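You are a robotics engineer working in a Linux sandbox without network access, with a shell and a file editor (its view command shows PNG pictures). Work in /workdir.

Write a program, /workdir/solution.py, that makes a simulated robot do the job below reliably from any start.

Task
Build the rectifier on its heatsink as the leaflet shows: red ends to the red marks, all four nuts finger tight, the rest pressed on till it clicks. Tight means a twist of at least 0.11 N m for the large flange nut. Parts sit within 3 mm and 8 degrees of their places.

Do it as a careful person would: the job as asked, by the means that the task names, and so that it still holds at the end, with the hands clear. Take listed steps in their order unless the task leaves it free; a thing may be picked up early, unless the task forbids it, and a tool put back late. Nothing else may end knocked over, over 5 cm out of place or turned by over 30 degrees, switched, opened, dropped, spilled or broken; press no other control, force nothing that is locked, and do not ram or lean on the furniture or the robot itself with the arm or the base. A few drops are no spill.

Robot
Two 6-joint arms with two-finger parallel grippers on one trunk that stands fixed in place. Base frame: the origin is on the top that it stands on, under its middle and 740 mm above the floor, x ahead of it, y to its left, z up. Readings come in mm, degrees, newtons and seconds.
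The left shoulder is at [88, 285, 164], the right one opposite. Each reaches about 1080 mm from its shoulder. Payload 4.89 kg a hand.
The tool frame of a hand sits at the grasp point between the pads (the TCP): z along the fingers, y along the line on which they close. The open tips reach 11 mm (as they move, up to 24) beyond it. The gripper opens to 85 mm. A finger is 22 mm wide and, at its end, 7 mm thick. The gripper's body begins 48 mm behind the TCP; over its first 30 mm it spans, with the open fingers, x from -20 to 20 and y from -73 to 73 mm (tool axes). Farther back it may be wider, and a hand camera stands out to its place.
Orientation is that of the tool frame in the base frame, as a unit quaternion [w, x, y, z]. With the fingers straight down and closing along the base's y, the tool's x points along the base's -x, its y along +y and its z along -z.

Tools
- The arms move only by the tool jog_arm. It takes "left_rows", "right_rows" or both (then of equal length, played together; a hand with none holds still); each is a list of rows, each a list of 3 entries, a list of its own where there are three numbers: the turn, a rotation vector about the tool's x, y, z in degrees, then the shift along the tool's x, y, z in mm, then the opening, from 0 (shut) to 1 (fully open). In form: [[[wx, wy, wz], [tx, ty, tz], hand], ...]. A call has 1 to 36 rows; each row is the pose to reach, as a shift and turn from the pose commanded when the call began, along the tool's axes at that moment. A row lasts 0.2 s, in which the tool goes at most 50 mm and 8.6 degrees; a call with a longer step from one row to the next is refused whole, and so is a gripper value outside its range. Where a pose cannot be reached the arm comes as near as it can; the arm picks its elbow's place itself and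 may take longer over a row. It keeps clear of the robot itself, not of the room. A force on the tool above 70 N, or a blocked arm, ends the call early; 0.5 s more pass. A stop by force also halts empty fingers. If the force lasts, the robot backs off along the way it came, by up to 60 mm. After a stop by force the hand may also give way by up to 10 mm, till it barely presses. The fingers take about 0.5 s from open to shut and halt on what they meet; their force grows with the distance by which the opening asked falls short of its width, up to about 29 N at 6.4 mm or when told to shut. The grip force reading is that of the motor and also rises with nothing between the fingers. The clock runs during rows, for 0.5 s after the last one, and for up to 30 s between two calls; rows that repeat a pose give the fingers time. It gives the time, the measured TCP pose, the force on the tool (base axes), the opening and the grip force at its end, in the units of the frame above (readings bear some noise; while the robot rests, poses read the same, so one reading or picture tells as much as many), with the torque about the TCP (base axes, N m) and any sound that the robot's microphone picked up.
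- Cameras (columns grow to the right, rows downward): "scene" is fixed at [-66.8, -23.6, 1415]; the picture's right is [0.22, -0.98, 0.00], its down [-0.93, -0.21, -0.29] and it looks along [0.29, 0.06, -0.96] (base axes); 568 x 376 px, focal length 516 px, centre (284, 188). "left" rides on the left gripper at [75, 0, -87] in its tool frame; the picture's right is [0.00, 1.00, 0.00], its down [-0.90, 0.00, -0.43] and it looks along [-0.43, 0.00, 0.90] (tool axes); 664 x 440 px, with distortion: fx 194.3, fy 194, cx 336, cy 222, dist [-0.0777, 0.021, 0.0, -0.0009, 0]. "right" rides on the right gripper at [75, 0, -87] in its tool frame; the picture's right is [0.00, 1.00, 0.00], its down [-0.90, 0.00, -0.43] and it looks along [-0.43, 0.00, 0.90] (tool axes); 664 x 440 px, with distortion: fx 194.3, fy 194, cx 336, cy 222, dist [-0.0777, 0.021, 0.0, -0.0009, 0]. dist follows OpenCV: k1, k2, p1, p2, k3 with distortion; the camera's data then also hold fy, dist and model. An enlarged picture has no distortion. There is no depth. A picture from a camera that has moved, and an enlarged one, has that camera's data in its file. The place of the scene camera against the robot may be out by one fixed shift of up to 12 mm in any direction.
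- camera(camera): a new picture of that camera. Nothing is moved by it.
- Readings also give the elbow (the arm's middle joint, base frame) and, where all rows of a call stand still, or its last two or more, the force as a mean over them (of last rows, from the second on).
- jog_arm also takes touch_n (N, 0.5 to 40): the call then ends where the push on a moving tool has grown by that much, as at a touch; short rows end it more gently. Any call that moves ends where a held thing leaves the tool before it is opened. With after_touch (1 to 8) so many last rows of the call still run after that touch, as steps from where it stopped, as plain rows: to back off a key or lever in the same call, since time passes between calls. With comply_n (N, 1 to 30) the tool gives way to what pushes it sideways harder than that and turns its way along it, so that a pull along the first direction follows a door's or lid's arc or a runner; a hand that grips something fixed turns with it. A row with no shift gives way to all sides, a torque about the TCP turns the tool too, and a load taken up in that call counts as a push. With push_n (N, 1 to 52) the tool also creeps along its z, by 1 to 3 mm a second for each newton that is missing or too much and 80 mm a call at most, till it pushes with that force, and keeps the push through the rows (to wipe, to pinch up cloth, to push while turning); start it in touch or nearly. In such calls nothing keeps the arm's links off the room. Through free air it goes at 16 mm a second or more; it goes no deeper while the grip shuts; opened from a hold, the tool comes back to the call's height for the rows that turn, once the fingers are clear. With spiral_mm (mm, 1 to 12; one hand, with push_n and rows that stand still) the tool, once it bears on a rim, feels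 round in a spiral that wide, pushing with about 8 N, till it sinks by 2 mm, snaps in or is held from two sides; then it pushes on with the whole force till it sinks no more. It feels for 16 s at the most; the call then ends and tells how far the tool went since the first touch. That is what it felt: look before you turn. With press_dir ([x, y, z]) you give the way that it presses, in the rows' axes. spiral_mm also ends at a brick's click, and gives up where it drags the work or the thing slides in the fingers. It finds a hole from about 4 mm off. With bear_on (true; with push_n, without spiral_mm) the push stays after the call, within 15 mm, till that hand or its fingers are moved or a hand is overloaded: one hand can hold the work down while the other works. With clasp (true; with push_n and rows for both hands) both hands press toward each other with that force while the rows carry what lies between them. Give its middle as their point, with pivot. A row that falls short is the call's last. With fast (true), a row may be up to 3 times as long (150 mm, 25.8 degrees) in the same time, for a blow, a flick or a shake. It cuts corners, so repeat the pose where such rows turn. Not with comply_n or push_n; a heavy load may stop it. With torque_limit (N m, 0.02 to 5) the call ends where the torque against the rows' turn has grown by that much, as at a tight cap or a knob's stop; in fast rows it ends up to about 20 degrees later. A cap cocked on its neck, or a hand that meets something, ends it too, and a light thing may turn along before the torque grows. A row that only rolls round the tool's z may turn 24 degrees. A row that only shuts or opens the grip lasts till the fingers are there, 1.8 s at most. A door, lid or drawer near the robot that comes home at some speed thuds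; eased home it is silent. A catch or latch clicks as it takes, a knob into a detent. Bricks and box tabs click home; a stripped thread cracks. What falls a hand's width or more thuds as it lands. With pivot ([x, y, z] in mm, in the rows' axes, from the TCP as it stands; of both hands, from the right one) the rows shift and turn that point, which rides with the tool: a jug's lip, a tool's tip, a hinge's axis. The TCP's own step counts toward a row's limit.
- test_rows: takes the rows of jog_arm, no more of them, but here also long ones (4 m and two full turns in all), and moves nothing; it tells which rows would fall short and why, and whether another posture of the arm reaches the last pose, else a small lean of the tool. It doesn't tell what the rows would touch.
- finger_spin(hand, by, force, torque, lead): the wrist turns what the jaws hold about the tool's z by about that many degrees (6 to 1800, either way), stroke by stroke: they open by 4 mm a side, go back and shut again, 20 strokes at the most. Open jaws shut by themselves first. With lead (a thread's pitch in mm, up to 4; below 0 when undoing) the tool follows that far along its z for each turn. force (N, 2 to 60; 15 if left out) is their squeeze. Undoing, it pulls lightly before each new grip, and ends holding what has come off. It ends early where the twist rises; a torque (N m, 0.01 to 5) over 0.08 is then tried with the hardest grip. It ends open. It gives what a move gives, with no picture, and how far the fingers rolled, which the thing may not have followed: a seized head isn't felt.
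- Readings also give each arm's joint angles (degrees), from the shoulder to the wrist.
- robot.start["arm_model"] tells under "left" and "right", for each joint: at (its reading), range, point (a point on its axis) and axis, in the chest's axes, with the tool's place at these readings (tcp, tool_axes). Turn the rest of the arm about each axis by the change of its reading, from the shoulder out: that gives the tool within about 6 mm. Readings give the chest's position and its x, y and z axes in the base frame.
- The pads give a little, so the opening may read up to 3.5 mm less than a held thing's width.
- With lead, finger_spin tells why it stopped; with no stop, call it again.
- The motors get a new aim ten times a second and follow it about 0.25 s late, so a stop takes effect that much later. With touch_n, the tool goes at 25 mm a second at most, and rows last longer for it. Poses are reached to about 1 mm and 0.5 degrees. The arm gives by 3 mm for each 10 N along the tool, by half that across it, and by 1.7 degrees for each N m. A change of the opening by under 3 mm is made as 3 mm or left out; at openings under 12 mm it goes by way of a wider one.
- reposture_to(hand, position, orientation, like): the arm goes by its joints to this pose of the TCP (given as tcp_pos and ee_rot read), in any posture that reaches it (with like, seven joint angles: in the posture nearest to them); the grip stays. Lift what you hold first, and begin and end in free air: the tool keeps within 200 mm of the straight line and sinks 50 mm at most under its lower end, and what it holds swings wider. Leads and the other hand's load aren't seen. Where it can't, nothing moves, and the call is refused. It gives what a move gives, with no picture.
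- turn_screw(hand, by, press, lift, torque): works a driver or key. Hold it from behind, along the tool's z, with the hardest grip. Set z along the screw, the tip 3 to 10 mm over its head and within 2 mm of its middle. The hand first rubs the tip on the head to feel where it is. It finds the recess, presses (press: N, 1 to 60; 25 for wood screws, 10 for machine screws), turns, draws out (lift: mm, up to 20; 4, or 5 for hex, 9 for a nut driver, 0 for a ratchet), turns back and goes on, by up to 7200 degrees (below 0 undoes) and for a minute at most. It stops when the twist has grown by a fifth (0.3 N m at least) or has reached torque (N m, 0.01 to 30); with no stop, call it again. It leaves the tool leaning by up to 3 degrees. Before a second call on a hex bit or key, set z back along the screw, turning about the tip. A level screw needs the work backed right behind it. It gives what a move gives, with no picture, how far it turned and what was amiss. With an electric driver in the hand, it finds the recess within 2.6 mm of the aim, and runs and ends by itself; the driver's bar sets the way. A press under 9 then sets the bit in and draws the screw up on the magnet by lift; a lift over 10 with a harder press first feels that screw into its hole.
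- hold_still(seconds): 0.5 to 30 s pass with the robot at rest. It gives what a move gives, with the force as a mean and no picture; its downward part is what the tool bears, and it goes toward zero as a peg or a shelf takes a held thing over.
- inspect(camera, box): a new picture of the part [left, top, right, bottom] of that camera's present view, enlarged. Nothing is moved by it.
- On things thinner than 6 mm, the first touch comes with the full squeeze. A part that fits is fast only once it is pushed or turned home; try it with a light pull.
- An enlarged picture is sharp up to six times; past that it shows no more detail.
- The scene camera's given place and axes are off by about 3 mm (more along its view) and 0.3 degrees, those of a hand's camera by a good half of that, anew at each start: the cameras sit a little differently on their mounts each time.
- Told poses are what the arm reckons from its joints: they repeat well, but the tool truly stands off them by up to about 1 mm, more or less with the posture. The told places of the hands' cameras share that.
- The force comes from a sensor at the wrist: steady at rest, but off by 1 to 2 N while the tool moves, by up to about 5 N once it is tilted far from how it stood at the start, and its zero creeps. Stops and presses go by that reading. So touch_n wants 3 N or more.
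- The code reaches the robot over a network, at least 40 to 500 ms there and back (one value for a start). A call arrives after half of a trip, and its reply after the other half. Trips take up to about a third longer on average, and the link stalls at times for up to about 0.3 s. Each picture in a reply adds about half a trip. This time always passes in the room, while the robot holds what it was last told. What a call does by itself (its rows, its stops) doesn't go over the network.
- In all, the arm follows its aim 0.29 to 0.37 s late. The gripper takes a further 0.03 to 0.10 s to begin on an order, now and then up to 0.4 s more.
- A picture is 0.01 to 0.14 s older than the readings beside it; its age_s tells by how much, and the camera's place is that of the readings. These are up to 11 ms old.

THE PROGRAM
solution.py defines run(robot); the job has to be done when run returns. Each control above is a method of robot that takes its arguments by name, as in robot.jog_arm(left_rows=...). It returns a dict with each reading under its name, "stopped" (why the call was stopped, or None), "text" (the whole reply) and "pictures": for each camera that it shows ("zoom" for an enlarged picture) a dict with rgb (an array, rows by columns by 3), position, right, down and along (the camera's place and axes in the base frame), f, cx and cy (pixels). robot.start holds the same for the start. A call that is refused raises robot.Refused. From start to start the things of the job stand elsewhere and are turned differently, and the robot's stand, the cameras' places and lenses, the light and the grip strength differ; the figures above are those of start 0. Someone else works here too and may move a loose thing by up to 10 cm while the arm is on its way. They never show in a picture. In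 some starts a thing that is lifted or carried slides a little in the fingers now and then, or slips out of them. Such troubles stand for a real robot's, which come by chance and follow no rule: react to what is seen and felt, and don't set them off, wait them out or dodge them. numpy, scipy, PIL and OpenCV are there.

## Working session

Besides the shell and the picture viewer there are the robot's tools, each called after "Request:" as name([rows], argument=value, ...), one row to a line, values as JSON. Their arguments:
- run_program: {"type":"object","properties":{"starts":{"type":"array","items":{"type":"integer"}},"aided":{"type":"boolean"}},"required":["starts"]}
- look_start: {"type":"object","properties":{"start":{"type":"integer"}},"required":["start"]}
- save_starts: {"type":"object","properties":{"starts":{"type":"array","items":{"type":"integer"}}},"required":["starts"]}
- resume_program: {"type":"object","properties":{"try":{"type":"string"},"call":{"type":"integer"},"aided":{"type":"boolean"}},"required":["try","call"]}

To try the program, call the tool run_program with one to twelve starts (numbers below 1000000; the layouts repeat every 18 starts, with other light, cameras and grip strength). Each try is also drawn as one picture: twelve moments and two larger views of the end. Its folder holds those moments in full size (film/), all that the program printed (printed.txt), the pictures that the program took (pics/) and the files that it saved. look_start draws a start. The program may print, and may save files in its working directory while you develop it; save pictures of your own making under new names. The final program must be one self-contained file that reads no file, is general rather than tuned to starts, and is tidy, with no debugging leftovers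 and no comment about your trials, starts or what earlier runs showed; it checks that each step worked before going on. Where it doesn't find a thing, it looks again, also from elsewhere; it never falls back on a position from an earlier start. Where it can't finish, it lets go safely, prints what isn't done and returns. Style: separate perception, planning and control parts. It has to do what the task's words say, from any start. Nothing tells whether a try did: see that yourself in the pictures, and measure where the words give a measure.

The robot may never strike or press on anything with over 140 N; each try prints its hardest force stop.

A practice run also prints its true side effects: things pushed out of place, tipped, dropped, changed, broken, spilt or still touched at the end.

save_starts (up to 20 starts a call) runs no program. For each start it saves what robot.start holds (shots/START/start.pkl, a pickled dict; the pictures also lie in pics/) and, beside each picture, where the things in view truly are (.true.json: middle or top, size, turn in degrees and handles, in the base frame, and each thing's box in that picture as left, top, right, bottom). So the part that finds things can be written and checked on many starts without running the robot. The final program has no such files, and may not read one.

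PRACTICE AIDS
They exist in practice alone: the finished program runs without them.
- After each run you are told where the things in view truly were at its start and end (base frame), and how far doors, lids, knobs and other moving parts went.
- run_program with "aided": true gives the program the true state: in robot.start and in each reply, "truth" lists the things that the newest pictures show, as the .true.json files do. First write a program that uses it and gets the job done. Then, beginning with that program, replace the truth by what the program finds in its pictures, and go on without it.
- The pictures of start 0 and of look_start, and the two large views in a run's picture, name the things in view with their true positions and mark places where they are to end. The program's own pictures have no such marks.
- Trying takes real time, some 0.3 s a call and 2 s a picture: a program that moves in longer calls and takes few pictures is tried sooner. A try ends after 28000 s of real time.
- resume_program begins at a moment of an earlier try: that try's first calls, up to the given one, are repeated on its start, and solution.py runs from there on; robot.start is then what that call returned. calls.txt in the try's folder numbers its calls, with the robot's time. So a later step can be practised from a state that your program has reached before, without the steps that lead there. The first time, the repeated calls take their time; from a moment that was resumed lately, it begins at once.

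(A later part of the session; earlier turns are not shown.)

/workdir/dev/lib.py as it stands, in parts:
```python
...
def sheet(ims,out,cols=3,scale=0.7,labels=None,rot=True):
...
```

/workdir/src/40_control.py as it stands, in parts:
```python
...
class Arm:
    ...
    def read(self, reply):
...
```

Request:
run_program(starts=[36,37,38,39,40,41])

```text
start 36: the program ran to its end; ended at 8 s after 16 calls; force stops 0; side effects: none; picture: runs/015_start36/film.png
truly, at the start (base frame, mm): red sleeved link middle [389.0, 455.0, 32.0], turned 129.0 degrees; black sleeved link middle [451.0, 250.0, 21.0], turned 94.0 degrees; diode module middle [186.0, 390.0, 18.0], turned -138.0 degrees; large flange nut middle [376.0, -82.0, 6.0], turned 52.0 degrees; large flange nut middle [113.0, 136.0, 6.0], turned 118.0 degrees; diode module middle [154.0, 227.0, 18.0], turned 63.0 degrees; large flange nut middle [409.0, -212.0, 6.0], turned 65.0 degrees; large flange nut middle [422.0, 71.0, 6.0], turned 23.0 degrees; terminal boot middle [243.0, -121.0, 14.0], turned -146.0 degrees; current sensor middle [211.0, -71.0, 9.0], turned 59.0 degrees; thermal switch middle [364.0, -161.0, 10.0], turned 39.0 degrees; snubber capacitor middle [121.0, -246.0, 13.0], turned -53.0 degrees; link rest middle [442.0, 376.0, 7.0], turned -101.0 degrees; leaflet middle [623.0, 157.0, 133.0], turned -91.0 degrees
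truly, at the end (base frame, mm): red sleeved link middle [389.0, 455.0, 32.0], turned 129.0 degrees; black sleeved link middle [451.0, 250.0, 21.0], turned 94.0 degrees; diode module middle [186.0, 390.0, 18.0], turned -138.0 degrees; large flange nut middle [376.0, -82.0, 6.0], turned 52.0 degrees; large flange nut middle [113.0, 136.0, 6.0], turned 118.0 degrees; diode module middle [154.0, 227.0, 18.0], turned 63.0 degrees; large flange nut middle [409.0, -212.0, 6.0], turned 65.0 degrees; large flange nut middle [422.0, 71.0, 6.0], turned 23.0 degrees; terminal boot middle [243.0, -121.0, 14.0], turned -146.0 degrees; current sensor middle [211.0, -71.0, 9.0], turned 59.0 degrees; thermal switch middle [364.0, -161.0, 10.0], turned 39.0 degrees; snubber capacitor middle [121.0, -246.0, 13.0], turned -53.0 degrees; finned heatsink middle [315.0, 125.0, 33.0], turned -90.0 degrees; link rest middle [442.0, 376.0, 7.0], turned -101.0 degrees
[2.2] there p=[ 274.9 -130.4  389.9] F=[0.6 0.  0.5] T=[0.02 0.11 0.01] w=85.3 g=0.0 stop=
[5.0] there p=[274.9 330.2 389.3] F=[-0.4  0.1  0.2] T=[-0.02 -0.04  0.  ] w=85.3 g=0.0 stop=

start 37: the program ran to its end; ended at 16 s after 16 calls; force stops 0; side effects: none; picture: runs/015_start37/film.png
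truly, at the start (base frame, mm): red sleeved link middle [450.0, 381.0, 21.0], turned -165.0 degrees; black sleeved link middle [460.0, 41.0, 21.0], turned -52.0 degrees; diode module middle [164.0, -39.0, 18.0], turned 166.0 degrees; large flange nut middle [316.0, -302.0, 6.0], turned 135.0 degrees; large flange nut middle [383.0, -270.0, 6.0], turned 64.0 degrees; diode module middle [273.0, 335.0, 18.0], turned -24.0 degrees; large flange nut middle [307.0, 171.0, 6.0], turned 85.0 degrees; large flange nut middle [476.0, -224.0, 6.0], turned 20.0 degrees; terminal boot middle [357.0, -179.0, 14.0], turned -108.0 degrees; thermal switch middle [264.0, -257.0, 10.0], turned -146.0 degrees; leaflet middle [629.0, 3.0, 133.0], turned -90.0 degrees; link rest middle [410.0, 260.0, 7.0], turned -90.0 degrees; finned heatsink middle [315.0, 25.0, 33.0], turned -90.0 degrees
truly, at the end (base frame, mm): red sleeved link middle [450.0, 381.0, 21.0], turned -165.0 degrees; black sleeved link middle [460.0, 41.0, 21.0], turned -52.0 degrees; diode module middle [164.0, -39.0, 18.0], turned 166.0 degrees; large flange nut middle [316.0, -302.0, 6.0], turned 135.0 degrees; large flange nut middle [383.0, -270.0, 6.0], turned 64.0 degrees; diode module middle [273.0, 335.0, 18.0], turned -24.0 degrees; large flange nut middle [307.0, 171.0, 6.0], turned 85.0 degrees; large flange nut middle [476.0, -224.0, 6.0], turned 20.0 degrees; terminal boot middle [357.0, -179.0, 14.0], turned -108.0 degrees; current sensor middle [159.0, -273.0, 9.0], turned -101.0 degrees; thermal switch middle [264.0, -257.0, 10.0], turned -146.0 degrees; snubber capacitor middle [217.0, -295.0, 13.0], turned -173.0 degrees; finned heatsink middle [315.0, 25.0, 33.0], turned -90.0 degrees; link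 rest middle [410.0, 260.0, 7.0], turned -90.0 degrees
[3.4] there p=[ 274.5 -130.4  390.3] F=[ 0.4 -0.1  0. ] T=[0.02 0.06 0.  ] w=85.2 g=0.0 stop=
[6.3] there p=[275.3 329.3 390. ] F=[ 0.3 -0.4  0.4] T=[0.07 0.06 0.  ] w=85.2 g=0.0 stop=

start 38: the program ran to its end; ended at 8 s after 16 calls; force stops 0; side effects: none; picture: runs/015_start38/film.png
truly, at the start (base frame, mm): red sleeved link middle [226.0, 363.0, 21.0], turned -14.0 degrees; black sleeved link middle [489.0, 233.0, 21.0], turned -98.0 degrees; diode module middle [125.0, 74.0, 18.0], turned 143.0 degrees; large flange nut middle [316.0, 195.0, 6.0], turned 67.0 degrees; diode module middle [280.0, 285.0, 18.0], turned -90.0 degrees; large flange nut middle [265.0, -117.0, 6.0], turned 43.0 degrees; terminal boot middle [421.0, -164.0, 14.0], turned 169.0 degrees; thermal switch middle [492.0, -69.0, 10.0], turned 3.0 degrees; snubber capacitor middle [466.0, -16.0, 13.0], turned -128.0 degrees; leaflet middle [629.0, 25.0, 133.0], turned -90.0 degrees; link rest middle [410.0, 260.0, 7.0], turned -90.0 degrees; vent grille middle [415.0, -600.0, 8.0], turned -87.0 degrees; amp meter middle [330.0, -550.0, 12.0], turned -96.0 degrees; finned heatsink middle [315.0, 25.0, 33.0], turned -90.0 degrees; large knob middle [330.0, -635.0, 9.0], turned -65.0 degrees
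truly, at the end (base frame, mm): red sleeved link middle [226.0, 363.0, 21.0], turned -14.0 degrees; black sleeved link middle [489.0, 233.0, 21.0], turned -98.0 degrees; diode module middle [125.0, 74.0, 18.0], turned 143.0 degrees; large flange nut middle [214.0, -189.0, 6.0], turned 172.0 degrees; large flange nut middle [316.0, 195.0, 6.0], turned 67.0 degrees; diode module middle [280.0, 285.0, 18.0], turned -90.0 degrees; large flange nut middle [142.0, -171.0, 6.0], turned -22.0 degrees; large flange nut middle [265.0, -117.0, 6.0], turned 43.0 degrees; terminal boot middle [421.0, -164.0, 14.0], turned 169.0 degrees; current sensor middle [153.0, -276.0, 9.0], turned 46.0 degrees; thermal switch middle [492.0, -69.0, 10.0], turned 3.0 degrees; snubber capacitor middle [466.0, -16.0, 13.0], turned -128.0 degrees; finned heatsink middle [315.0, 25.0, 33.0], turned -90.0 degrees; link rest middle [410.0, 260.0, 7.0], turned -90.0 degrees
[2.9] there p=[ 274.9 -130.5  390.4] F=[ 0.8 -0.6 -0.4] T=[0.1  0.12 0.02] w=85.0 g=0.1 stop=
[6.2] there p=[274.3 330.  389.9] F=[ 0.  -0.6 -0.5] T=[ 0.09  0.01 -0.02] w=85.0 g=0.0 stop=

start 39: the program ran to its end; ended at 8 s after 16 calls; force stops 0; side effects: none; picture: runs/015_start39/film.png
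truly, at the start (base frame, mm): red sleeved link middle [155.0, 137.0, 21.0], turned -1.0 degrees; black sleeved link middle [449.0, 289.0, 21.0], turned -167.0 degrees; diode module middle [113.0, 36.0, 18.0], turned 6.0 degrees; large flange nut middle [288.0, -310.0, 6.0], turned -113.0 degrees; large flange nut middle [497.0, -157.0, 6.0], turned -21.0 degrees; diode module middle [111.0, 236.0, 18.0], turned -175.0 degrees; large flange nut middle [359.0, -245.0, 6.0], turned 110.0 degrees; large flange nut middle [477.0, -80.0, 6.0], turned 178.0 degrees; terminal boot middle [390.0, -291.0, 14.0], turned -167.0 degrees; current sensor middle [435.0, -127.0, 9.0], turned 74.0 degrees; thermal switch middle [431.0, -185.0, 10.0], turned -158.0 degrees; snubber capacitor middle [197.0, -105.0, 13.0], turned -57.0 degrees; leaflet middle [629.0, -75.0, 133.0], turned -90.0 degrees; link rest middle [410.0, 160.0, 7.0], turned -90.0 degrees; finned heatsink middle [315.0, -75.0, 33.0], turned -90.0 degrees; vent grille middle [415.0, -700.0, 8.0], turned -87.0 degrees
truly, at the end (base frame, mm): red sleeved link middle [155.0, 137.0, 21.0], turned -1.0 degrees; black sleeved link middle [449.0, 289.0, 21.0], turned -167.0 degrees; diode module middle [113.0, 36.0, 18.0], turned 6.0 degrees; large flange nut middle [288.0, -310.0, 6.0], turned -113.0 degrees; large flange nut middle [497.0, -157.0, 6.0], turned -21.0 degrees; diode module middle [111.0, 236.0, 18.0], turned -175.0 degrees; large flange nut middle [359.0, -245.0, 6.0], turned 110.0 degrees; large flange nut middle [477.0, -80.0, 6.0], turned 178.0 degrees; terminal boot middle [390.0, -291.0, 14.0], turned -167.0 degrees; current sensor middle [435.0, -127.0, 9.0], turned 74.0 degrees; thermal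 switch middle [431.0, -185.0, 10.0], turned -158.0 degrees; snubber capacitor middle [197.0, -105.0, 13.0], turned -57.0 degrees; finned heatsink middle [315.0, -75.0, 33.0], turned -90.0 degrees; link rest middle [410.0, 160.0, 7.0], turned -90.0 degrees
[3.1] there p=[ 274.4 -129.6  389.7] F=[0.4 0.4 0.4] T=[-0.04  0.06  0.  ] w=85.2 g=0.0 stop=
[6.7] there p=[274.1 329.5 388.9] F=[0.2 0.  0. ] T=[ 0.01  0.06 -0.01] w=85.2 g=0.0 stop=

start 40: the program ran to its end; ended at 12 s after 16 calls; force stops 0; side effects: none; picture: runs/015_start40/film.png
truly, at the start (base frame, mm): red sleeved link middle [267.0, 536.0, 21.0], turned -7.0 degrees; black sleeved link middle [456.0, 261.0, 21.0], turned 71.0 degrees; diode module middle [188.0, 409.0, 18.0], turned -130.0 degrees; large flange nut middle [254.0, 27.0, 6.0], turned -47.0 degrees; large flange nut middle [416.0, 68.0, 6.0], turned -144.0 degrees; diode module middle [145.0, 187.0, 18.0], turned 89.0 degrees; large flange nut middle [418.0, 351.0, 6.0], turned 178.0 degrees; large flange nut middle [343.0, 39.0, 6.0], turned -23.0 degrees; terminal boot middle [407.0, 2.0, 14.0], turned 162.0 degrees; current sensor middle [209.0, -109.0, 9.0], turned -125.0 degrees; thermal switch middle [462.0, 92.0, 10.0], turned -50.0 degrees; snubber capacitor middle [170.0, 89.0, 13.0], turned -20.0 degrees; link rest middle [410.0, 460.0, 7.0], turned -90.0 degrees; finned heatsink middle [315.0, 225.0, 33.0], turned -90.0 degrees; leaflet middle [629.0, 225.0, 133.0], turned -90.0 degrees
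truly, at the end (base frame, mm): red sleeved link middle [267.0, 536.0, 21.0], turned -7.0 degrees; black sleeved link middle [456.0, 261.0, 21.0], turned 71.0 degrees; diode module middle [188.0, 409.0, 18.0], turned -130.0 degrees; large flange nut middle [254.0, 27.0, 6.0], turned -47.0 degrees; large flange nut middle [416.0, 68.0, 6.0], turned -144.0 degrees; diode module middle [145.0, 187.0, 18.0], turned 89.0 degrees; large flange nut middle [418.0, 351.0, 6.0], turned 178.0 degrees; large flange nut middle [343.0, 39.0, 6.0], turned -23.0 degrees; terminal boot middle [407.0, 2.0, 14.0], turned 162.0 degrees; current sensor middle [209.0, -109.0, 9.0], turned -125.0 degrees; thermal switch middle [462.0, 92.0, 10.0], turned -50.0 degrees; snubber capacitor middle [170.0, 89.0, 13.0], turned -20.0 degrees; finned heatsink middle [315.0, 225.0, 33.0], turned -90.0 degrees; link rest middle [410.0, 460.0, 7.0], turned -90.0 degrees; amp meter middle [330.0, -350.0, 12.0], turned -96.0 degrees; black dust cap middle [250.0, -360.0, 10.0], turned -90.0 degrees
[2.1] there p=[ 274.4 -130.3  390. ] F=[ 0.3 -0.1  0.2] T=[0.02 0.04 0.01] w=85.2 g=0.1 stop=
[4.5] there p=[274.8 329.5 390.1] F=[-0.4  0.5 -0.1] T=[-0.04 -0.04  0.  ] w=85.2 g=0.1 stop=

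start 41: the program ran to its end; ended at 14 s after 16 calls; force stops 0; side effects: none; picture: runs/015_start41/film.png
truly, at the start (base frame, mm): red sleeved link middle [150.0, 120.0, 21.0], turned -88.0 degrees; black sleeved link middle [439.0, 288.0, 11.0], turned 8.0 degrees; diode module middle [229.0, 417.0, 18.0], turned 25.0 degrees; large flange nut middle [90.0, 68.0, 6.0], turned -120.0 degrees; large flange nut middle [481.0, -37.0, 6.0], turned 81.0 degrees; diode module middle [178.0, 282.0, 18.0], turned 18.0 degrees; large flange nut middle [242.0, -9.0, 6.0], turned -146.0 degrees; large flange nut middle [483.0, 128.0, 6.0], turned -61.0 degrees; terminal boot middle [278.0, -99.0, 14.0], turned 88.0 degrees; current sensor middle [376.0, -51.0, 9.0], turned 31.0 degrees; thermal switch middle [278.0, -262.0, 10.0], turned -71.0 degrees; snubber capacitor middle [141.0, -63.0, 13.0], turned 171.0 degrees; leaflet middle [629.0, 125.0, 133.0], turned -90.0 degrees; link rest middle [417.0, 380.0, 7.0], turned -103.0 degrees; finned heatsink middle [315.0, 125.0, 33.0], turned -90.0 degrees
truly, at the end (base frame, mm): red sleeved link middle [150.0, 120.0, 21.0], turned -88.0 degrees; black sleeved link middle [439.0, 288.0, 11.0], turned 8.0 degrees; diode module middle [229.0, 417.0, 18.0], turned 25.0 degrees; large flange nut middle [90.0, 68.0, 6.0], turned -120.0 degrees; large flange nut middle [481.0, -37.0, 6.0], turned 81.0 degrees; diode module middle [178.0, 282.0, 18.0], turned 18.0 degrees; large flange nut middle [242.0, -9.0, 6.0], turned -146.0 degrees; large flange nut middle [483.0, 128.0, 6.0], turned -61.0 degrees; terminal boot middle [278.0, -99.0, 14.0], turned 88.0 degrees; current sensor middle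 [376.0, -51.0, 9.0], turned 31.0 degrees; thermal switch middle [278.0, -262.0, 10.0], turned -71.0 degrees; snubber capacitor middle [141.0, -63.0, 13.0], turned 171.0 degrees; link rest middle [417.0, 380.0, 7.0], turned -103.0 degrees; finned heatsink middle [315.0, 125.0, 33.0], turned -90.0 degrees
[2.0] there p=[ 275.1 -129.9  389.5] F=[ 1.1  0.2 -0.2] T=[-0.02  0.18 -0.02] w=85.0 g=0.1 stop=
[4.5] there p=[275.  329.8 389.1] F=[0.3 0.6 0.6] T=[-0.06  0.07 -0.03] w=85.0 g=0.2 stop=
```

```bash
cd /workdir; ls -la --time-style=full-iso runs/01[5-9]*/log.pkl runs/02*/log.pkl runs/01[5-9]*/solution.py runs/02*/solution.py | awk '{print $7,$9}'
```

```text
07:29:58.807126837 runs/015_start36/log.pkl
07:29:42.359473302 runs/015_start36/solution.py
07:30:20.059125883 runs/015_start37/log.pkl
07:30:02.768622742 runs/015_start37/solution.py
07:30:14.803126119 runs/015_start38/log.pkl
07:30:01.970350457 runs/015_start38/solution.py
07:29:59.471126807 runs/015_start39/log.pkl
07:29:43.135974936 runs/015_start39/solution.py
07:30:00.867126745 runs/015_start40/log.pkl
07:29:42.510844642 runs/015_start40/solution.py
07:30:03.395126631 runs/015_start41/log.pkl
07:29:44.570486893 runs/015_start41/solution.pyls: cannot access 'runs/02*/log.pkl': No such file or directory
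ls: cannot access 'runs/02*/solution.py': No such file or directory
```

Request:
run_program(starts=[42,43,44,45,46,47,48,49,50,51,52,53])

```text
start 42: the program ran to its end; ended at 8 s after 16 calls; force stops 0; side effects: none; picture: runs/016_start42/film.png
truly, at the start (base frame, mm): red sleeved link middle [486.0, 219.0, 21.0], turned 97.0 degrees; black sleeved link middle [400.0, 288.0, 21.0], turned -87.0 degrees; diode module middle [98.0, 221.0, 18.0], turned 53.0 degrees; large flange nut middle [285.0, -302.0, 6.0], turned 63.0 degrees; large flange nut middle [149.0, -57.0, 6.0], turned 72.0 degrees; diode module middle [463.0, -77.0, 18.0], turned 163.0 degrees; large flange nut middle [484.0, -168.0, 6.0], turned -5.0 degrees; large flange nut middle [221.0, -127.0, 6.0], turned 44.0 degrees; terminal boot middle [486.0, -208.0, 14.0], turned -135.0 degrees; current sensor middle [186.0, -368.0, 9.0], turned 180.0 degrees; thermal switch middle [260.0, -255.0, 10.0], turned -107.0 degrees; snubber capacitor middle [412.0, -289.0, 13.0], turned 13.0 degrees; leaflet middle [619.0, -88.0, 133.0], turned -90.0 degrees; finned heatsink middle [315.0, -75.0, 33.0], turned -90.0 degrees; link rest middle [410.0, 160.0, 7.0], turned -90.0 degrees; amp meter middle [330.0, -650.0, 12.0], turned -96.0 degrees
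truly, at the end (base frame, mm): red sleeved link middle [486.0, 219.0, 21.0], turned 97.0 degrees; black sleeved link middle [400.0, 288.0, 21.0], turned -87.0 degrees; diode module middle [98.0, 221.0, 18.0], turned 53.0 degrees; large flange nut middle [285.0, -302.0, 6.0], turned 63.0 degrees; large flange nut middle [149.0, -57.0, 6.0], turned 72.0 degrees; diode module middle [463.0, -77.0, 18.0], turned 163.0 degrees; large flange nut middle [484.0, -168.0, 6.0], turned -5.0 degrees; large flange nut middle [221.0, -127.0, 6.0], turned 44.0 degrees; terminal boot middle [486.0, -208.0, 14.0], turned -135.0 degrees; current sensor middle [186.0, -368.0, 9.0], turned 180.0 degrees; thermal switch middle [260.0, -255.0, 10.0], turned -107.0 degrees; snubber capacitor middle [412.0, -289.0, 13.0], turned 13.0 degrees; finned heatsink middle [315.0, -75.0, 33.0], turned -90.0 degrees; link rest middle [410.0, 160.0, 7.0], turned -90.0 degrees
[2.5] there p=[ 274.8 -129.6  390.1] F=[ 0.1 -0.3 -0.4] T=[0.04 0.01 0.01] w=85.2 g=0.0 stop=
[5.8] there p=[274.4 329.5 390.5] F=[ 0.3 -0.2  0.6] T=[ 0.05  0.05 -0.02] w=85.2 g=0.2 stop=

start 43: the program ran to its end; ended at 12 s after 16 calls; force stops 0; side effects: none; picture: runs/016_start43/film.png
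truly, at the start (base frame, mm): red sleeved link middle [52.0, 139.0, 21.0], turned 97.0 degrees; black sleeved link middle [313.0, 421.0, 21.0], turned -65.0 degrees; diode module middle [357.0, 148.0, 18.0], turned -126.0 degrees; terminal boot middle [202.0, -168.0, 14.0], turned -94.0 degrees; current sensor middle [368.0, -11.0, 9.0], turned -6.0 degrees; snubber capacitor middle [255.0, -186.0, 13.0], turned -59.0 degrees; leaflet middle [529.0, 25.0, 133.0], turned -90.0 degrees
truly, at the end (base frame, mm): red sleeved link middle [52.0, 139.0, 21.0], turned 97.0 degrees; black sleeved link middle [313.0, 421.0, 21.0], turned -65.0 degrees; diode module middle [357.0, 148.0, 18.0], turned -126.0 degrees; large flange nut middle [65.0, -200.0, 6.0], turned 166.0 degrees; large flange nut middle [130.0, -141.0, 6.0], turned -76.0 degrees; diode module middle [198.0, 422.0, 18.0], turned 159.0 degrees; large flange nut middle [202.0, 203.0, 6.0], turned -170.0 degrees; large flange nut middle [143.0, -242.0, 6.0], turned 80.0 degrees; terminal boot middle [202.0, -168.0, 14.0], turned -94.0 degrees; current sensor middle [368.0, -11.0, 9.0], turned -6.0 degrees; thermal switch middle [101.0, -44.0, 10.0], turned 83.0 degrees; snubber capacitor middle [255.0, -186.0, 13.0], turned -59.0 degrees; link rest middle [263.0, 289.0, 7.0], turned -77.0 degrees; finned heatsink middle [215.0, 25.0, 33.0], turned -90.0 degrees; leaflet middle [529.0, 25.0, 133.0], turned -90.0 degrees
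[2.5] there p=[ 274.9 -130.3  390.3] F=[0.1 0.5 0. ] T=[-0.09  0.02  0.  ] w=85.2 g=0.0 stop=
[5.3] there p=[274.7 330.3 389.7] F=[ 0.  -0.2 -0.2] T=[ 0.04  0.02 -0.01] w=85.2 g=0.0 stop=

start 44: the program ran to its end; ended at 5 s after 16 calls; force stops 0; side effects: none; picture: runs/016_start44/film.png
truly, at the start (base frame, mm): red sleeved link middle [244.0, 656.0, 21.0], turned -38.0 degrees; black sleeved link middle [496.0, 630.0, 21.0], turned 1.0 degrees; diode module middle [446.0, 298.0, 18.0], turned 78.0 degrees; large flange nut middle [270.0, 517.0, 6.0], turned -16.0 degrees; large flange nut middle [117.0, 100.0, 6.0], turned 70.0 degrees; diode module middle [442.0, 431.0, 18.0], turned -167.0 degrees; large flange nut middle [275.0, 11.0, 6.0], turned 25.0 degrees; large flange nut middle [300.0, 114.0, 6.0], turned -128.0 degrees; terminal boot middle [411.0, 182.0, 14.0], turned -178.0 degrees; current sensor middle [126.0, 303.0, 9.0], turned -126.0 degrees; thermal switch middle [324.0, -32.0, 10.0], turned 83.0 degrees; snubber capacitor middle [438.0, 117.0, 13.0], turned -165.0 degrees; finned heatsink middle [315.0, 325.0, 33.0], turned -90.0 degrees; link rest middle [410.0, 560.0, 7.0], turned -90.0 degrees; leaflet middle [617.0, 304.0, 133.0], turned -89.0 degrees
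truly, at the end (base frame, mm): red sleeved link middle [244.0, 656.0, 21.0], turned -38.0 degrees; black sleeved link middle [496.0, 630.0, 21.0], turned 1.0 degrees; diode module middle [446.0, 298.0, 18.0], turned 78.0 degrees; large flange nut middle [270.0, 517.0, 6.0], turned -16.0 degrees; large flange nut middle [117.0, 100.0, 6.0], turned 70.0 degrees; diode module middle [442.0, 431.0, 18.0], turned -167.0 degrees; large flange nut middle [275.0, 11.0, 6.0], turned 25.0 degrees; large flange nut middle [300.0, 114.0, 6.0], turned -128.0 degrees; terminal boot middle [411.0, 182.0, 14.0], turned -178.0 degrees; current sensor middle [126.0, 303.0, 9.0], turned -126.0 degrees; thermal switch middle [324.0, -32.0, 10.0], turned 83.0 degrees; snubber capacitor middle [438.0, 117.0, 13.0], turned -165.0 degrees; finned heatsink middle [315.0, 325.0, 33.0], turned -90.0 degrees; amp meter middle [330.0, -250.0, 12.0], turned -96.0 degrees; black dust cap middle [250.0, -260.0, 10.0], turned -90.0 degrees; black cable socket middle [255.0, -335.0, 16.0], turned -90.0 degrees
[1.9] there p=[ 275.  -130.5  390.3] F=[ 0.2 -0.1  0. ] T=[0.03 0.05 0.  ] w=85.3 g=0.1 stop=
[3.6] there p=[274.7 330.1 390.1] F=[-0.1 -0.1 -0.1] T=[0.01 0.01 0.  ] w=85.3 g=0.0 stop=

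start 45: the program ran to its end; ended at 12 s after 16 calls; force stops 0; side effects: none; picture: runs/016_start45/film.png
truly, at the start (base frame, mm): red sleeved link middle [240.0, 461.0, 30.0], turned 4.0 degrees; black sleeved link middle [454.0, 605.0, 21.0], turned -175.0 degrees; diode module middle [312.0, 630.0, 18.0], turned 74.0 degrees; large flange nut middle [393.0, 358.0, 6.0], turned -109.0 degrees; diode module middle [123.0, 535.0, 18.0], turned 90.0 degrees; large flange nut middle [202.0, -65.0, 6.0], turned 23.0 degrees; terminal boot middle [399.0, 280.0, 14.0], turned 64.0 degrees; current sensor middle [98.0, 282.0, 9.0], turned -95.0 degrees; snubber capacitor middle [252.0, 81.0, 13.0], turned 177.0 degrees; leaflet middle [576.0, 343.0, 133.0], turned -91.0 degrees; finned heatsink middle [265.0, 275.0, 33.0], turned -90.0 degrees; amp meter middle [280.0, -300.0, 12.0], turned -96.0 degrees
truly, at the end (base frame, mm): red sleeved link middle [240.0, 461.0, 30.0], turned 4.0 degrees; black sleeved link middle [454.0, 605.0, 21.0], turned -175.0 degrees; diode module middle [312.0, 630.0, 18.0], turned 74.0 degrees; large flange nut middle [393.0, 358.0, 6.0], turned -109.0 degrees; large flange nut middle [-13.0, 119.0, 6.0], turned -25.0 degrees; diode module middle [123.0, 535.0, 18.0], turned 90.0 degrees; large flange nut middle [65.0, 217.0, 6.0], turned 7.0 degrees; large flange nut middle [202.0, -65.0, 6.0], turned 23.0 degrees; terminal boot middle [399.0, 280.0, 14.0], turned 64.0 degrees; current sensor middle [98.0, 282.0, 9.0], turned -95.0 degrees; thermal switch middle [183.0, 111.0, 10.0], turned -168.0 degrees; snubber capacitor middle [252.0, 81.0, 13.0], turned 177.0 degrees; finned heatsink middle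 [265.0, 275.0, 33.0], turned -90.0 degrees; amp meter middle [280.0, -300.0, 12.0], turned -96.0 degrees; black dust cap middle [200.0, -310.0, 10.0], turned -90.0 degrees; leaflet middle [576.0, 343.0, 133.0], turned -91.0 degrees
[2.2] there p=[ 275.1 -130.2  389.9] F=[-0.2  0.4  0.4] T=[-0.04 -0.02 -0.03] w=85.2 g=0.0 stop=
      ! head pan, tilt: [25.5, 65.8]
[6.8] there p=[275.1 330.  390. ] F=[ 0.3  1.1 -0.2] T=[-0.15  0.07 -0.01] w=85.2 g=0.0 stop=
      ! head pan, tilt: [25.5, 65.8]

start 46: the program ran to its end; ended at 8 s after 16 calls; force stops 0; side effects: none; picture: runs/016_start46/film.png
truly, at the start (base frame, mm): red sleeved link middle [178.0, 293.0, 21.0], turned 0.0 degrees; black sleeved link middle [421.0, 340.0, 21.0], turned 167.0 degrees; diode module middle [414.0, 164.0, 18.0], turned -88.0 degrees; large flange nut middle [312.0, -156.0, 6.0], turned -114.0 degrees; large flange nut middle [172.0, -118.0, 6.0], turned 30.0 degrees; diode module middle [390.0, 432.0, 18.0], turned -88.0 degrees; large flange nut middle [449.0, -107.0, 6.0], turned 113.0 degrees; large flange nut middle [491.0, -331.0, 6.0], turned -115.0 degrees; terminal boot middle [217.0, -244.0, 14.0], turned -100.0 degrees; current sensor middle [332.0, -286.0, 9.0], turned 151.0 degrees; thermal switch middle [402.0, -152.0, 10.0], turned -97.0 degrees; snubber capacitor middle [454.0, -231.0, 13.0], turned 106.0 degrees; leaflet middle [613.0, 31.0, 133.0], turned -92.0 degrees; finned heatsink middle [315.0, 25.0, 33.0], turned -90.0 degrees; vent grille middle [415.0, -600.0, 8.0], turned -87.0 degrees; link rest middle [331.0, 333.0, 7.0], turned -98.0 degrees
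truly, at the end (base frame, mm): red sleeved link middle [178.0, 293.0, 21.0], turned 0.0 degrees; black sleeved link middle [421.0, 340.0, 21.0], turned 167.0 degrees; diode module middle [414.0, 164.0, 18.0], turned -88.0 degrees; large flange nut middle [312.0, -156.0, 6.0], turned -114.0 degrees; large flange nut middle [172.0, -118.0, 6.0], turned 30.0 degrees; diode module middle [390.0, 432.0, 18.0], turned -88.0 degrees; large flange nut middle [449.0, -107.0, 6.0], turned 113.0 degrees; large flange nut middle [491.0, -331.0, 6.0], turned -115.0 degrees; terminal boot middle [217.0, -244.0, 14.0], turned -100.0 degrees; current sensor middle [332.0, -286.0, 9.0], turned 151.0 degrees; thermal switch middle [402.0, -152.0, 10.0], turned -97.0 degrees; snubber capacitor middle [454.0, -231.0, 13.0], turned 106.0 degrees; link rest middle [331.0, 333.0, 7.0], turned -98.0 degrees; finned heatsink middle [315.0, 25.0, 33.0], turned -90.0 degrees
[3.3] there p=[ 275.2 -129.9  389.2] F=[ 0.2  0.  -0.4] T=[0.03 0.03 0.03] w=85.2 g=0.1 stop=
[5.8] there p=[274.5 329.9 389.6] F=[-0.3  0.3 -0.2] T=[-0.04 -0.05  0.  ] w=85.2 g=0.0 stop=

start 47: the program ran to its end; ended at 8 s after 16 calls; force stops 0; side effects: none; picture: runs/016_start47/film.png
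truly, at the start (base frame, mm): red sleeved link middle [262.0, 223.0, 21.0], turned 165.0 degrees; black sleeved link middle [520.0, 236.0, 21.0], turned 124.0 degrees; diode module middle [157.0, -105.0, 18.0], turned -49.0 degrees; large flange nut middle [374.0, -232.0, 6.0], turned 84.0 degrees; large flange nut middle [425.0, -92.0, 6.0], turned 115.0 degrees; diode module middle [228.0, 107.0, 18.0], turned 60.0 degrees; large flange nut middle [431.0, -247.0, 6.0], turned -36.0 degrees; large flange nut middle [206.0, -313.0, 6.0], turned -4.0 degrees; terminal boot middle [268.0, -335.0, 14.0], turned 177.0 degrees; current sensor middle [432.0, -3.0, 9.0], turned -82.0 degrees; thermal switch middle [391.0, -281.0, 10.0], turned -163.0 degrees; snubber capacitor middle [477.0, -220.0, 13.0], turned 165.0 degrees; leaflet middle [629.0, -75.0, 133.0], turned -90.0 degrees; link rest middle [410.0, 160.0, 7.0], turned -90.0 degrees; finned heatsink middle [315.0, -75.0, 33.0], turned -90.0 degrees; vent grille middle [415.0, -700.0, 8.0], turned -87.0 degrees
truly, at the end (base frame, mm): red sleeved link middle [262.0, 223.0, 21.0], turned 165.0 degrees; black sleeved link middle [520.0, 236.0, 21.0], turned 124.0 degrees; diode module middle [157.0, -105.0, 18.0], turned -49.0 degrees; large flange nut middle [374.0, -232.0, 6.0], turned 84.0 degrees; large flange nut middle [425.0, -92.0, 6.0], turned 115.0 degrees; diode module middle [228.0, 107.0, 18.0], turned 60.0 degrees; large flange nut middle [431.0, -247.0, 6.0], turned -36.0 degrees; large flange nut middle [206.0, -313.0, 6.0], turned -4.0 degrees; terminal boot middle [268.0, -335.0, 14.0], turned 177.0 degrees; current sensor middle [432.0, -3.0, 9.0], turned -82.0 degrees; thermal switch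 middle [391.0, -281.0, 10.0], turned -163.0 degrees; snubber capacitor middle [477.0, -220.0, 13.0], turned 165.0 degrees; finned heatsink middle [315.0, -75.0, 33.0], turned -90.0 degrees; link rest middle [410.0, 160.0, 7.0], turned -90.0 degrees
[2.9] there p=[ 274.3 -130.3  390. ] F=[-0.1  0.4 -0.7] T=[-0.03 -0.02  0.  ] w=85.3 g=0.1 stop=
[5.8] there p=[275.3 328.6 389.8] F=[ 1.1 -0.4 -0.3] T=[0.07 0.16 0.  ] w=85.3 g=0.0 stop=

start 48: the program ran to its end; ended at 8 s after 16 calls; force stops 0; side effects: none; picture: runs/016_start48/film.png
truly, at the start (base frame, mm): red sleeved link middle [470.0, 91.0, 28.0], turned 107.0 degrees; black sleeved link middle [232.0, 358.0, 29.0], turned -2.0 degrees; diode module middle [415.0, 492.0, 18.0], turned 11.0 degrees; large flange nut middle [333.0, -51.0, 6.0], turned 174.0 degrees; diode module middle [126.0, 122.0, 18.0], turned 29.0 degrees; large flange nut middle [373.0, -113.0, 6.0], turned 55.0 degrees; terminal boot middle [237.0, -132.0, 14.0], turned -156.0 degrees; current sensor middle [162.0, -78.0, 9.0], turned -72.0 degrees; thermal switch middle [382.0, -16.0, 10.0], turned 38.0 degrees; snubber capacitor middle [180.0, 36.0, 13.0], turned 51.0 degrees; leaflet middle [622.0, 106.0, 133.0], turned -90.0 degrees; vent grille middle [415.0, -500.0, 8.0], turned -87.0 degrees; link rest middle [333.0, 316.0, 7.0], turned -87.0 degrees; leaflet middle [629.0, -695.0, 133.0], turned -90.0 degrees; finned heatsink middle [315.0, 125.0, 33.0], turned -90.0 degrees
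truly, at the end (base frame, mm): red sleeved link middle [470.0, 91.0, 28.0], turned 107.0 degrees; black sleeved link middle [232.0, 358.0, 29.0], turned -2.0 degrees; diode module middle [415.0, 492.0, 18.0], turned 11.0 degrees; large flange nut middle [333.0, -51.0, 6.0], turned 174.0 degrees; diode module middle [126.0, 122.0, 18.0], turned 29.0 degrees; large flange nut middle [373.0, -113.0, 6.0], turned 55.0 degrees; large flange nut middle [196.0, 125.0, 6.0], turned -87.0 degrees; terminal boot middle [237.0, -132.0, 14.0], turned -156.0 degrees; current sensor middle [162.0, -78.0, 9.0], turned -72.0 degrees; thermal switch middle [382.0, -16.0, 10.0], turned 38.0 degrees; snubber capacitor middle [180.0, 36.0, 13.0], turned 51.0 degrees; link rest middle [333.0, 316.0, 7.0], turned -87.0 degrees; finned heatsink middle [315.0, 125.0, 33.0], turned -90.0 degrees
[3.2] there p=[ 275.2 -130.2  390. ] F=[-0.1 -0.4  0.1] T=[ 0.06 -0.01  0.  ] w=85.2 g=0.0 stop=
[5.8] there p=[274.8 329.8 390.1] F=[ 0.2 -0.2 -0.4] T=[0.02 0.05 0.01] w=85.2 g=0.2 stop=

start 49: the program ran to its end; ended at 11 s after 16 calls; force stops 0; side effects: none; picture: runs/016_start49/film.png
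truly, at the start (base frame, mm): red sleeved link middle [334.0, 334.0, 21.0], turned -17.0 degrees; black sleeved link middle [448.0, 23.0, 21.0], turned -86.0 degrees; diode module middle [155.0, 139.0, 18.0], turned -58.0 degrees; large flange nut middle [242.0, -364.0, 6.0], turned -98.0 degrees; large flange nut middle [27.0, -224.0, 6.0], turned -169.0 degrees; diode module middle [97.0, -118.0, 18.0], turned -35.0 degrees; large flange nut middle [400.0, 9.0, 6.0], turned 9.0 degrees; large flange nut middle [439.0, -215.0, 6.0], turned 118.0 degrees; terminal boot middle [275.0, -201.0, 14.0], turned -137.0 degrees; current sensor middle [411.0, -301.0, 9.0], turned 90.0 degrees; thermal switch middle [434.0, -135.0, 10.0], turned -130.0 degrees; snubber capacitor middle [367.0, -173.0, 13.0], turned -3.0 degrees; leaflet middle [579.0, -25.0, 133.0], turned -90.0 degrees; link rest middle [360.0, 210.0, 7.0], turned -90.0 degrees; finned heatsink middle [265.0, -25.0, 33.0], turned -90.0 degrees
truly, at the end (base frame, mm): red sleeved link middle [334.0, 334.0, 21.0], turned -17.0 degrees; black sleeved link middle [448.0, 23.0, 21.0], turned -86.0 degrees; diode module middle [155.0, 139.0, 18.0], turned -58.0 degrees; large flange nut middle [242.0, -364.0, 6.0], turned -98.0 degrees; large flange nut middle [27.0, -224.0, 6.0], turned -169.0 degrees; diode module middle [97.0, -118.0, 18.0], turned -35.0 degrees; large flange nut middle [400.0, 9.0, 6.0], turned 9.0 degrees; large flange nut middle [439.0, -215.0, 6.0], turned 118.0 degrees; terminal boot middle [275.0, -201.0, 14.0], turned -137.0 degrees; current sensor middle [411.0, -301.0, 9.0], turned 90.0 degrees; thermal switch middle [434.0, -135.0, 10.0], turned -130.0 degrees; snubber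 capacitor middle [367.0, -173.0, 13.0], turned -3.0 degrees; finned heatsink middle [265.0, -25.0, 33.0], turned -90.0 degrees; link rest middle [360.0, 210.0, 7.0], turned -90.0 degrees; leaflet middle [579.0, -25.0, 133.0], turned -90.0 degrees
[2.4] there p=[ 275.2 -130.1  389.8] F=[ 0.4 -0.1 -0.2] T=[0.04 0.07 0.01] w=85.3 g=0.0 stop=
[5.8] there p=[274.9 329.5 389.7] F=[-0.2 -0.1 -0.3] T=[ 0.04 -0.04  0.  ] w=85.3 g=0.1 stop=

start 50: the program ran to its end; ended at 11 s after 16 calls; force stops 0; side effects: none; picture: runs/016_start50/film.png
truly, at the start (base frame, mm): red sleeved link middle [236.0, 241.0, 21.0], turned 175.0 degrees; black sleeved link middle [454.0, 276.0, 21.0], turned -152.0 degrees; diode module middle [152.0, -205.0, 18.0], turned 158.0 degrees; large flange nut middle [434.0, -143.0, 6.0], turned 1.0 degrees; large flange nut middle [462.0, -257.0, 6.0], turned 58.0 degrees; diode module middle [197.0, 74.0, 18.0], turned 3.0 degrees; large flange nut middle [185.0, -89.0, 6.0], turned 50.0 degrees; large flange nut middle [524.0, -361.0, 6.0], turned -60.0 degrees; terminal boot middle [336.0, -314.0, 14.0], turned 59.0 degrees; current sensor middle [183.0, -22.0, 9.0], turned 90.0 degrees; thermal switch middle [343.0, -276.0, 10.0], turned 16.0 degrees; snubber capacitor middle [408.0, -227.0, 13.0], turned 49.0 degrees; leaflet middle [601.0, -87.0, 133.0], turned -90.0 degrees; link rest middle [410.0, 160.0, 7.0], turned -90.0 degrees; finned heatsink middle [315.0, -75.0, 33.0], turned -90.0 degrees
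truly, at the end (base frame, mm): red sleeved link middle [236.0, 241.0, 21.0], turned 175.0 degrees; black sleeved link middle [454.0, 276.0, 21.0], turned -152.0 degrees; diode module middle [152.0, -205.0, 18.0], turned 158.0 degrees; large flange nut middle [434.0, -143.0, 6.0], turned 1.0 degrees; large flange nut middle [462.0, -257.0, 6.0], turned 58.0 degrees; diode module middle [197.0, 74.0, 18.0], turned 3.0 degrees; large flange nut middle [185.0, -89.0, 6.0], turned 50.0 degrees; large flange nut middle [524.0, -361.0, 6.0], turned -60.0 degrees; terminal boot middle [336.0, -314.0, 14.0], turned 59.0 degrees; current sensor middle [183.0, -22.0, 9.0], turned 90.0 degrees; thermal switch middle [343.0, -276.0, 10.0], turned 16.0 degrees; snubber capacitor middle [408.0, -227.0, 13.0], turned 49.0 degrees; finned heatsink middle [315.0, -75.0, 33.0], turned -90.0 degrees; link rest middle [410.0, 160.0, 7.0], turned -90.0 degrees; leaflet middle [601.0, -87.0, 133.0], turned -90.0 degrees
[2.6] there p=[ 274.4 -129.7  389.7] F=[-0.2  0.2 -0.4] T=[-0.02 -0.01 -0.01] w=85.3 g=0.0 stop=
[5.1] there p=[275.  329.8 389.6] F=[ 0.9 -0.2  0.5] T=[0.02 0.15 0.01] w=85.3 g=0.0 stop=

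start 51: the program ran to its end; ended at 6 s after 16 calls; force stops 0; side effects: none; picture: runs/016_start51/film.png
truly, at the start (base frame, mm): red sleeved link middle [408.0, 175.0, 21.0], turned -131.0 degrees; black sleeved link middle [429.0, 412.0, 21.0], turned -97.0 degrees; large flange nut middle [349.0, -179.0, 6.0], turned 116.0 degrees; large flange nut middle [238.0, 20.0, 6.0], turned 53.0 degrees; diode module middle [206.0, 375.0, 18.0], turned 110.0 degrees; terminal boot middle [341.0, -45.0, 14.0], turned -26.0 degrees; current sensor middle [93.0, -86.0, 9.0], turned 180.0 degrees; thermal switch middle [393.0, -41.0, 10.0], turned 120.0 degrees; snubber capacitor middle [117.0, 147.0, 13.0], turned -72.0 degrees; leaflet middle [579.0, 175.0, 133.0], turned -90.0 degrees; link rest middle [359.0, 360.0, 7.0], turned -85.0 degrees; finned heatsink middle [265.0, 175.0, 33.0], turned -90.0 degrees
truly, at the end (base frame, mm): red sleeved link middle [408.0, 175.0, 21.0], turned -131.0 degrees; black sleeved link middle [429.0, 412.0, 21.0], turned -97.0 degrees; diode module middle [127.0, 274.0, 18.0], turned 128.0 degrees; large flange nut middle [349.0, -179.0, 6.0], turned 116.0 degrees; large flange nut middle [238.0, 20.0, 6.0], turned 53.0 degrees; diode module middle [206.0, 375.0, 18.0], turned 110.0 degrees; large flange nut middle [52.0, 87.0, 6.0], turned -31.0 degrees; large flange nut middle [107.0, -17.0, 6.0], turned 146.0 degrees; terminal boot middle [341.0, -45.0, 14.0], turned -26.0 degrees; current sensor middle [93.0, -86.0, 9.0], turned 180.0 degrees; thermal switch middle [393.0, -41.0, 10.0], turned 120.0 degrees; snubber capacitor middle [117.0, 147.0, 13.0], turned -72.0 degrees; link rest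 middle [359.0, 360.0, 7.0], turned -85.0 degrees; finned heatsink middle [265.0, 175.0, 33.0], turned -90.0 degrees
[2.2] there p=[ 274.9 -130.9  389.5] F=[0.  0.4 0.1] T=[-0.04  0.01 -0.01] w=85.1 g=0.1 stop=
[4.5] there p=[274.3 329.7 389.9] F=[ 0.6  0.4 -0.7] T=[-0.07  0.09  0.01] w=85.1 g=0.0 stop=

start 52: the program ran to its end; ended at 10 s after 16 calls; force stops 0; side effects: none; picture: runs/016_start52/film.png
truly, at the start (base frame, mm): red sleeved link middle [296.0, 297.0, 41.0], turned -55.0 degrees; black sleeved link middle [510.0, 441.0, 21.0], turned -93.0 degrees; diode module middle [439.0, 156.0, 18.0], turned 10.0 degrees; large flange nut middle [379.0, -193.0, 6.0], turned 44.0 degrees; large flange nut middle [208.0, -186.0, 6.0], turned -105.0 degrees; diode module middle [188.0, 356.0, 18.0], turned 172.0 degrees; large flange nut middle [176.0, -28.0, 6.0], turned 25.0 degrees; large flange nut middle [177.0, -260.0, 6.0], turned -165.0 degrees; terminal boot middle [104.0, 59.0, 14.0], turned 163.0 degrees; current sensor middle [289.0, -68.0, 9.0], turned -122.0 degrees; thermal switch middle [470.0, -144.0, 10.0], turned -68.0 degrees; snubber capacitor middle [444.0, 60.0, 13.0], turned -134.0 degrees; leaflet middle [620.0, 137.0, 133.0], turned -93.0 degrees; finned heatsink middle [315.0, 125.0, 33.0], turned -90.0 degrees; link rest middle [291.0, 335.0, 7.0], turned -91.0 degrees
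truly, at the end (base frame, mm): red sleeved link middle [296.0, 297.0, 41.0], turned -55.0 degrees; black sleeved link middle [510.0, 441.0, 21.0], turned -93.0 degrees; diode module middle [439.0, 156.0, 18.0], turned 10.0 degrees; large flange nut middle [379.0, -193.0, 6.0], turned 44.0 degrees; large flange nut middle [208.0, -186.0, 6.0], turned -105.0 degrees; diode module middle [188.0, 356.0, 18.0], turned 172.0 degrees; large flange nut middle [176.0, -28.0, 6.0], turned 25.0 degrees; large flange nut middle [177.0, -260.0, 6.0], turned -165.0 degrees; terminal boot middle [104.0, 59.0, 14.0], turned 163.0 degrees; current sensor middle [289.0, -68.0, 9.0], turned -122.0 degrees; thermal switch middle [470.0, -144.0, 10.0], turned -68.0 degrees; snubber capacitor middle [444.0, 60.0, 13.0], turned -134.0 degrees; link rest middle [291.0, 335.0, 7.0], turned -91.0 degrees; finned heatsink middle [315.0, 125.0, 33.0], turned -90.0 degrees
[2.8] there p=[ 274.6 -129.8  389.3] F=[0.  0.7 0.6] T=[-0.08  0.01  0.  ] w=85.1 g=0.0 stop=
[5.3] there p=[274.9 329.9 389.7] F=[-0.2 -0.2  0.1] T=[ 0.05 -0.02  0.02] w=85.1 g=0.0 stop=

start 53: the program ran to its end; ended at 7 s after 16 calls; force stops 0; side effects: none; picture: runs/016_start53/film.png
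truly, at the start (base frame, mm): red sleeved link middle [332.0, 278.0, 35.0], turned -94.0 degrees; black sleeved link middle [366.0, 433.0, 21.0], turned -17.0 degrees; diode module middle [233.0, 247.0, 18.0], turned -75.0 degrees; large flange nut middle [249.0, -98.0, 6.0], turned 159.0 degrees; diode module middle [223.0, 409.0, 18.0], turned -28.0 degrees; large flange nut middle [324.0, -303.0, 6.0], turned -82.0 degrees; large flange nut middle [315.0, -106.0, 6.0], turned 176.0 degrees; terminal boot middle [158.0, -232.0, 14.0], turned 130.0 degrees; current sensor middle [357.0, -163.0, 9.0], turned 37.0 degrees; thermal switch middle [412.0, 111.0, 10.0], turned -106.0 degrees; snubber capacitor middle [156.0, -148.0, 13.0], turned -27.0 degrees; leaflet middle [560.0, 133.0, 133.0], turned -85.0 degrees; link rest middle [359.0, 274.0, 7.0], turned -94.0 degrees; finned heatsink middle [265.0, 75.0, 33.0], turned -90.0 degrees
truly, at the end (base frame, mm): red sleeved link middle [332.0, 278.0, 35.0], turned -94.0 degrees; black sleeved link middle [366.0, 433.0, 21.0], turned -17.0 degrees; diode module middle [233.0, 247.0, 18.0], turned -75.0 degrees; large flange nut middle [124.0, 126.0, 6.0], turned 3.0 degrees; large flange nut middle [249.0, -98.0, 6.0], turned 159.0 degrees; diode module middle [223.0, 409.0, 18.0], turned -28.0 degrees; large flange nut middle [324.0, -303.0, 6.0], turned -82.0 degrees; large flange nut middle [315.0, -106.0, 6.0], turned 176.0 degrees; terminal boot middle [158.0, -232.0, 14.0], turned 130.0 degrees; current sensor middle [357.0, -163.0, 9.0], turned 37.0 degrees; thermal switch middle [412.0, 111.0, 10.0], turned -106.0 degrees; snubber capacitor middle [156.0, -148.0, 13.0], turned -27.0 degrees; link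 rest middle [359.0, 274.0, 7.0], turned -94.0 degrees; finned heatsink middle [265.0, 75.0, 33.0], turned -90.0 degrees
[2.1] there p=[ 274.6 -130.8  389.9] F=[ 0.3 -0.5 -0.7] T=[ 0.08  0.06 -0.01] w=85.2 g=0.0 stop=
[4.6] there p=[274.6 329.9 390. ] F=[0.7 0.2 0.2] T=[-0.03  0.1   0.01] w=85.2 g=0.1 stop=
```

```bash
cd /workdir && ls runs/016_start48 runs/016_start48/film | head -30; cat > dev/truth.py <<'EOF'
import json,glob,numpy as np
EXTRA={2:[('large flange nut',214,-189,172),('large flange nut',142,-171,-22),('current sensor',153,-276,46)],
7:[('large flange nut',65,-200,166),('large flange nut',130,-141,-76),('large flange nut',202,203,-170),('large flange nut',143,-242,80),('diode module',198,422,159),('thermal switch',101,-44,83),('link rest',263,289,-77),('finned heatsink',215,25,-90)],
9:[('large flange nut',-13,119,-25),('large flange nut',65,217,7),('thermal switch',183,111,-168),('link rest',360,510,-90)],
12:[('large flange nut',196,125,-87)],15:[('diode module',127,274,128),('large flange nut',52,87,-31),('large flange nut',107,-17,146)],17:[('large flange nut',124,126,3)],13:[('large flange nut',27,-224,-169)]}
def truth(n):
    n%=18; out=[]
    def add(t):
        if not any(o['name']==t['name'] and np.hypot(*(np.array(o['centre'][:2])-t['centre'][:2]))<12 for o in out): out.append(t)
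    for s in (n,n+18):
        for f in glob.glob(f'/workdir/shots/{s}/pics/*.true.json'):
            for t in json.load(open(f))['things']: add(t)
    for name,x,y,yaw in EXTRA.get(n,[]):
        if name=='link rest' and any(o['name']==name for o in out): continue
        add(dict(name=name,centre=[x,y,6],yaw=yaw,tilt=0))
    return out
if __name__=='__main__':
    from collections import Counter
    for n in range(18):
        c=Counter(t['name'] for t in truth(n)); print(n,c['large flange nut'],c['diode module'],[k for k in ('red sleeved link','black sleeved link','terminal boot','current sensor','thermal switch','snubber capacitor','link rest') if c[k]!=1],[ (t['name'],t['centre'],t['tilt']) for t in truth(n) if t['tilt']])
EOF
python3 dev/truth.py; python3 - <<'EOF'
exec(open('/workdir/dev/lib.py').read())
ims=[];lab=[]
for s in (45,48):
    L=pickle.load(open(f'/workdir/runs/016_start{s}/log.pkl','rb'))
    for i in (0,7,8,9,11,12): ims.append(L[i]['view']['rgb']); lab.append(f'{s} {i}')
sheet(ims,'a.png',cols=3,scale=0.8,labels=lab)
EOF
```

```text
runs/016_start48:
calls.txt
film
film.png
log.pkl
pics
printed.txt
solution.py

runs/016_start48/film:
00_0s.png
01_0s.png
02_0s.png
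03_6s.png
04_6s.png
05_6s.png
06_6s.png
07_6s.png
08_6s.png
09_8s.png
10_8s.png
11_8s.png
0 4 2 [] [('red sleeved link', [389.0, 455.0, 32.0], 9)]
1 4 2 [] []
2 4 2 [] []
3 4 2 [] []
4 4 2 [] []
5 3 2 [] [('black sleeved link', [439.0, 288.0, 11.0], 90)]
6 4 2 [] []
7 4 2 [] []
8 4 2 [] []
9 4 2 [] [('red sleeved link', [240.0, 461.0, 30.0], 8)]
10 4 2 [] []
11 4 2 [] []
12 3 2 [] [('red sleeved link', [470.0, 91.0, 28.0], 6), ('black sleeved link', [232.0, 358.0, 29.0], 7)]
13 4 2 [] []
14 4 2 [] []
15 4 2 [] []
16 4 2 [] [('red sleeved link', [296.0, 297.0, 41.0], 19)]
17 4 2 [] []
```

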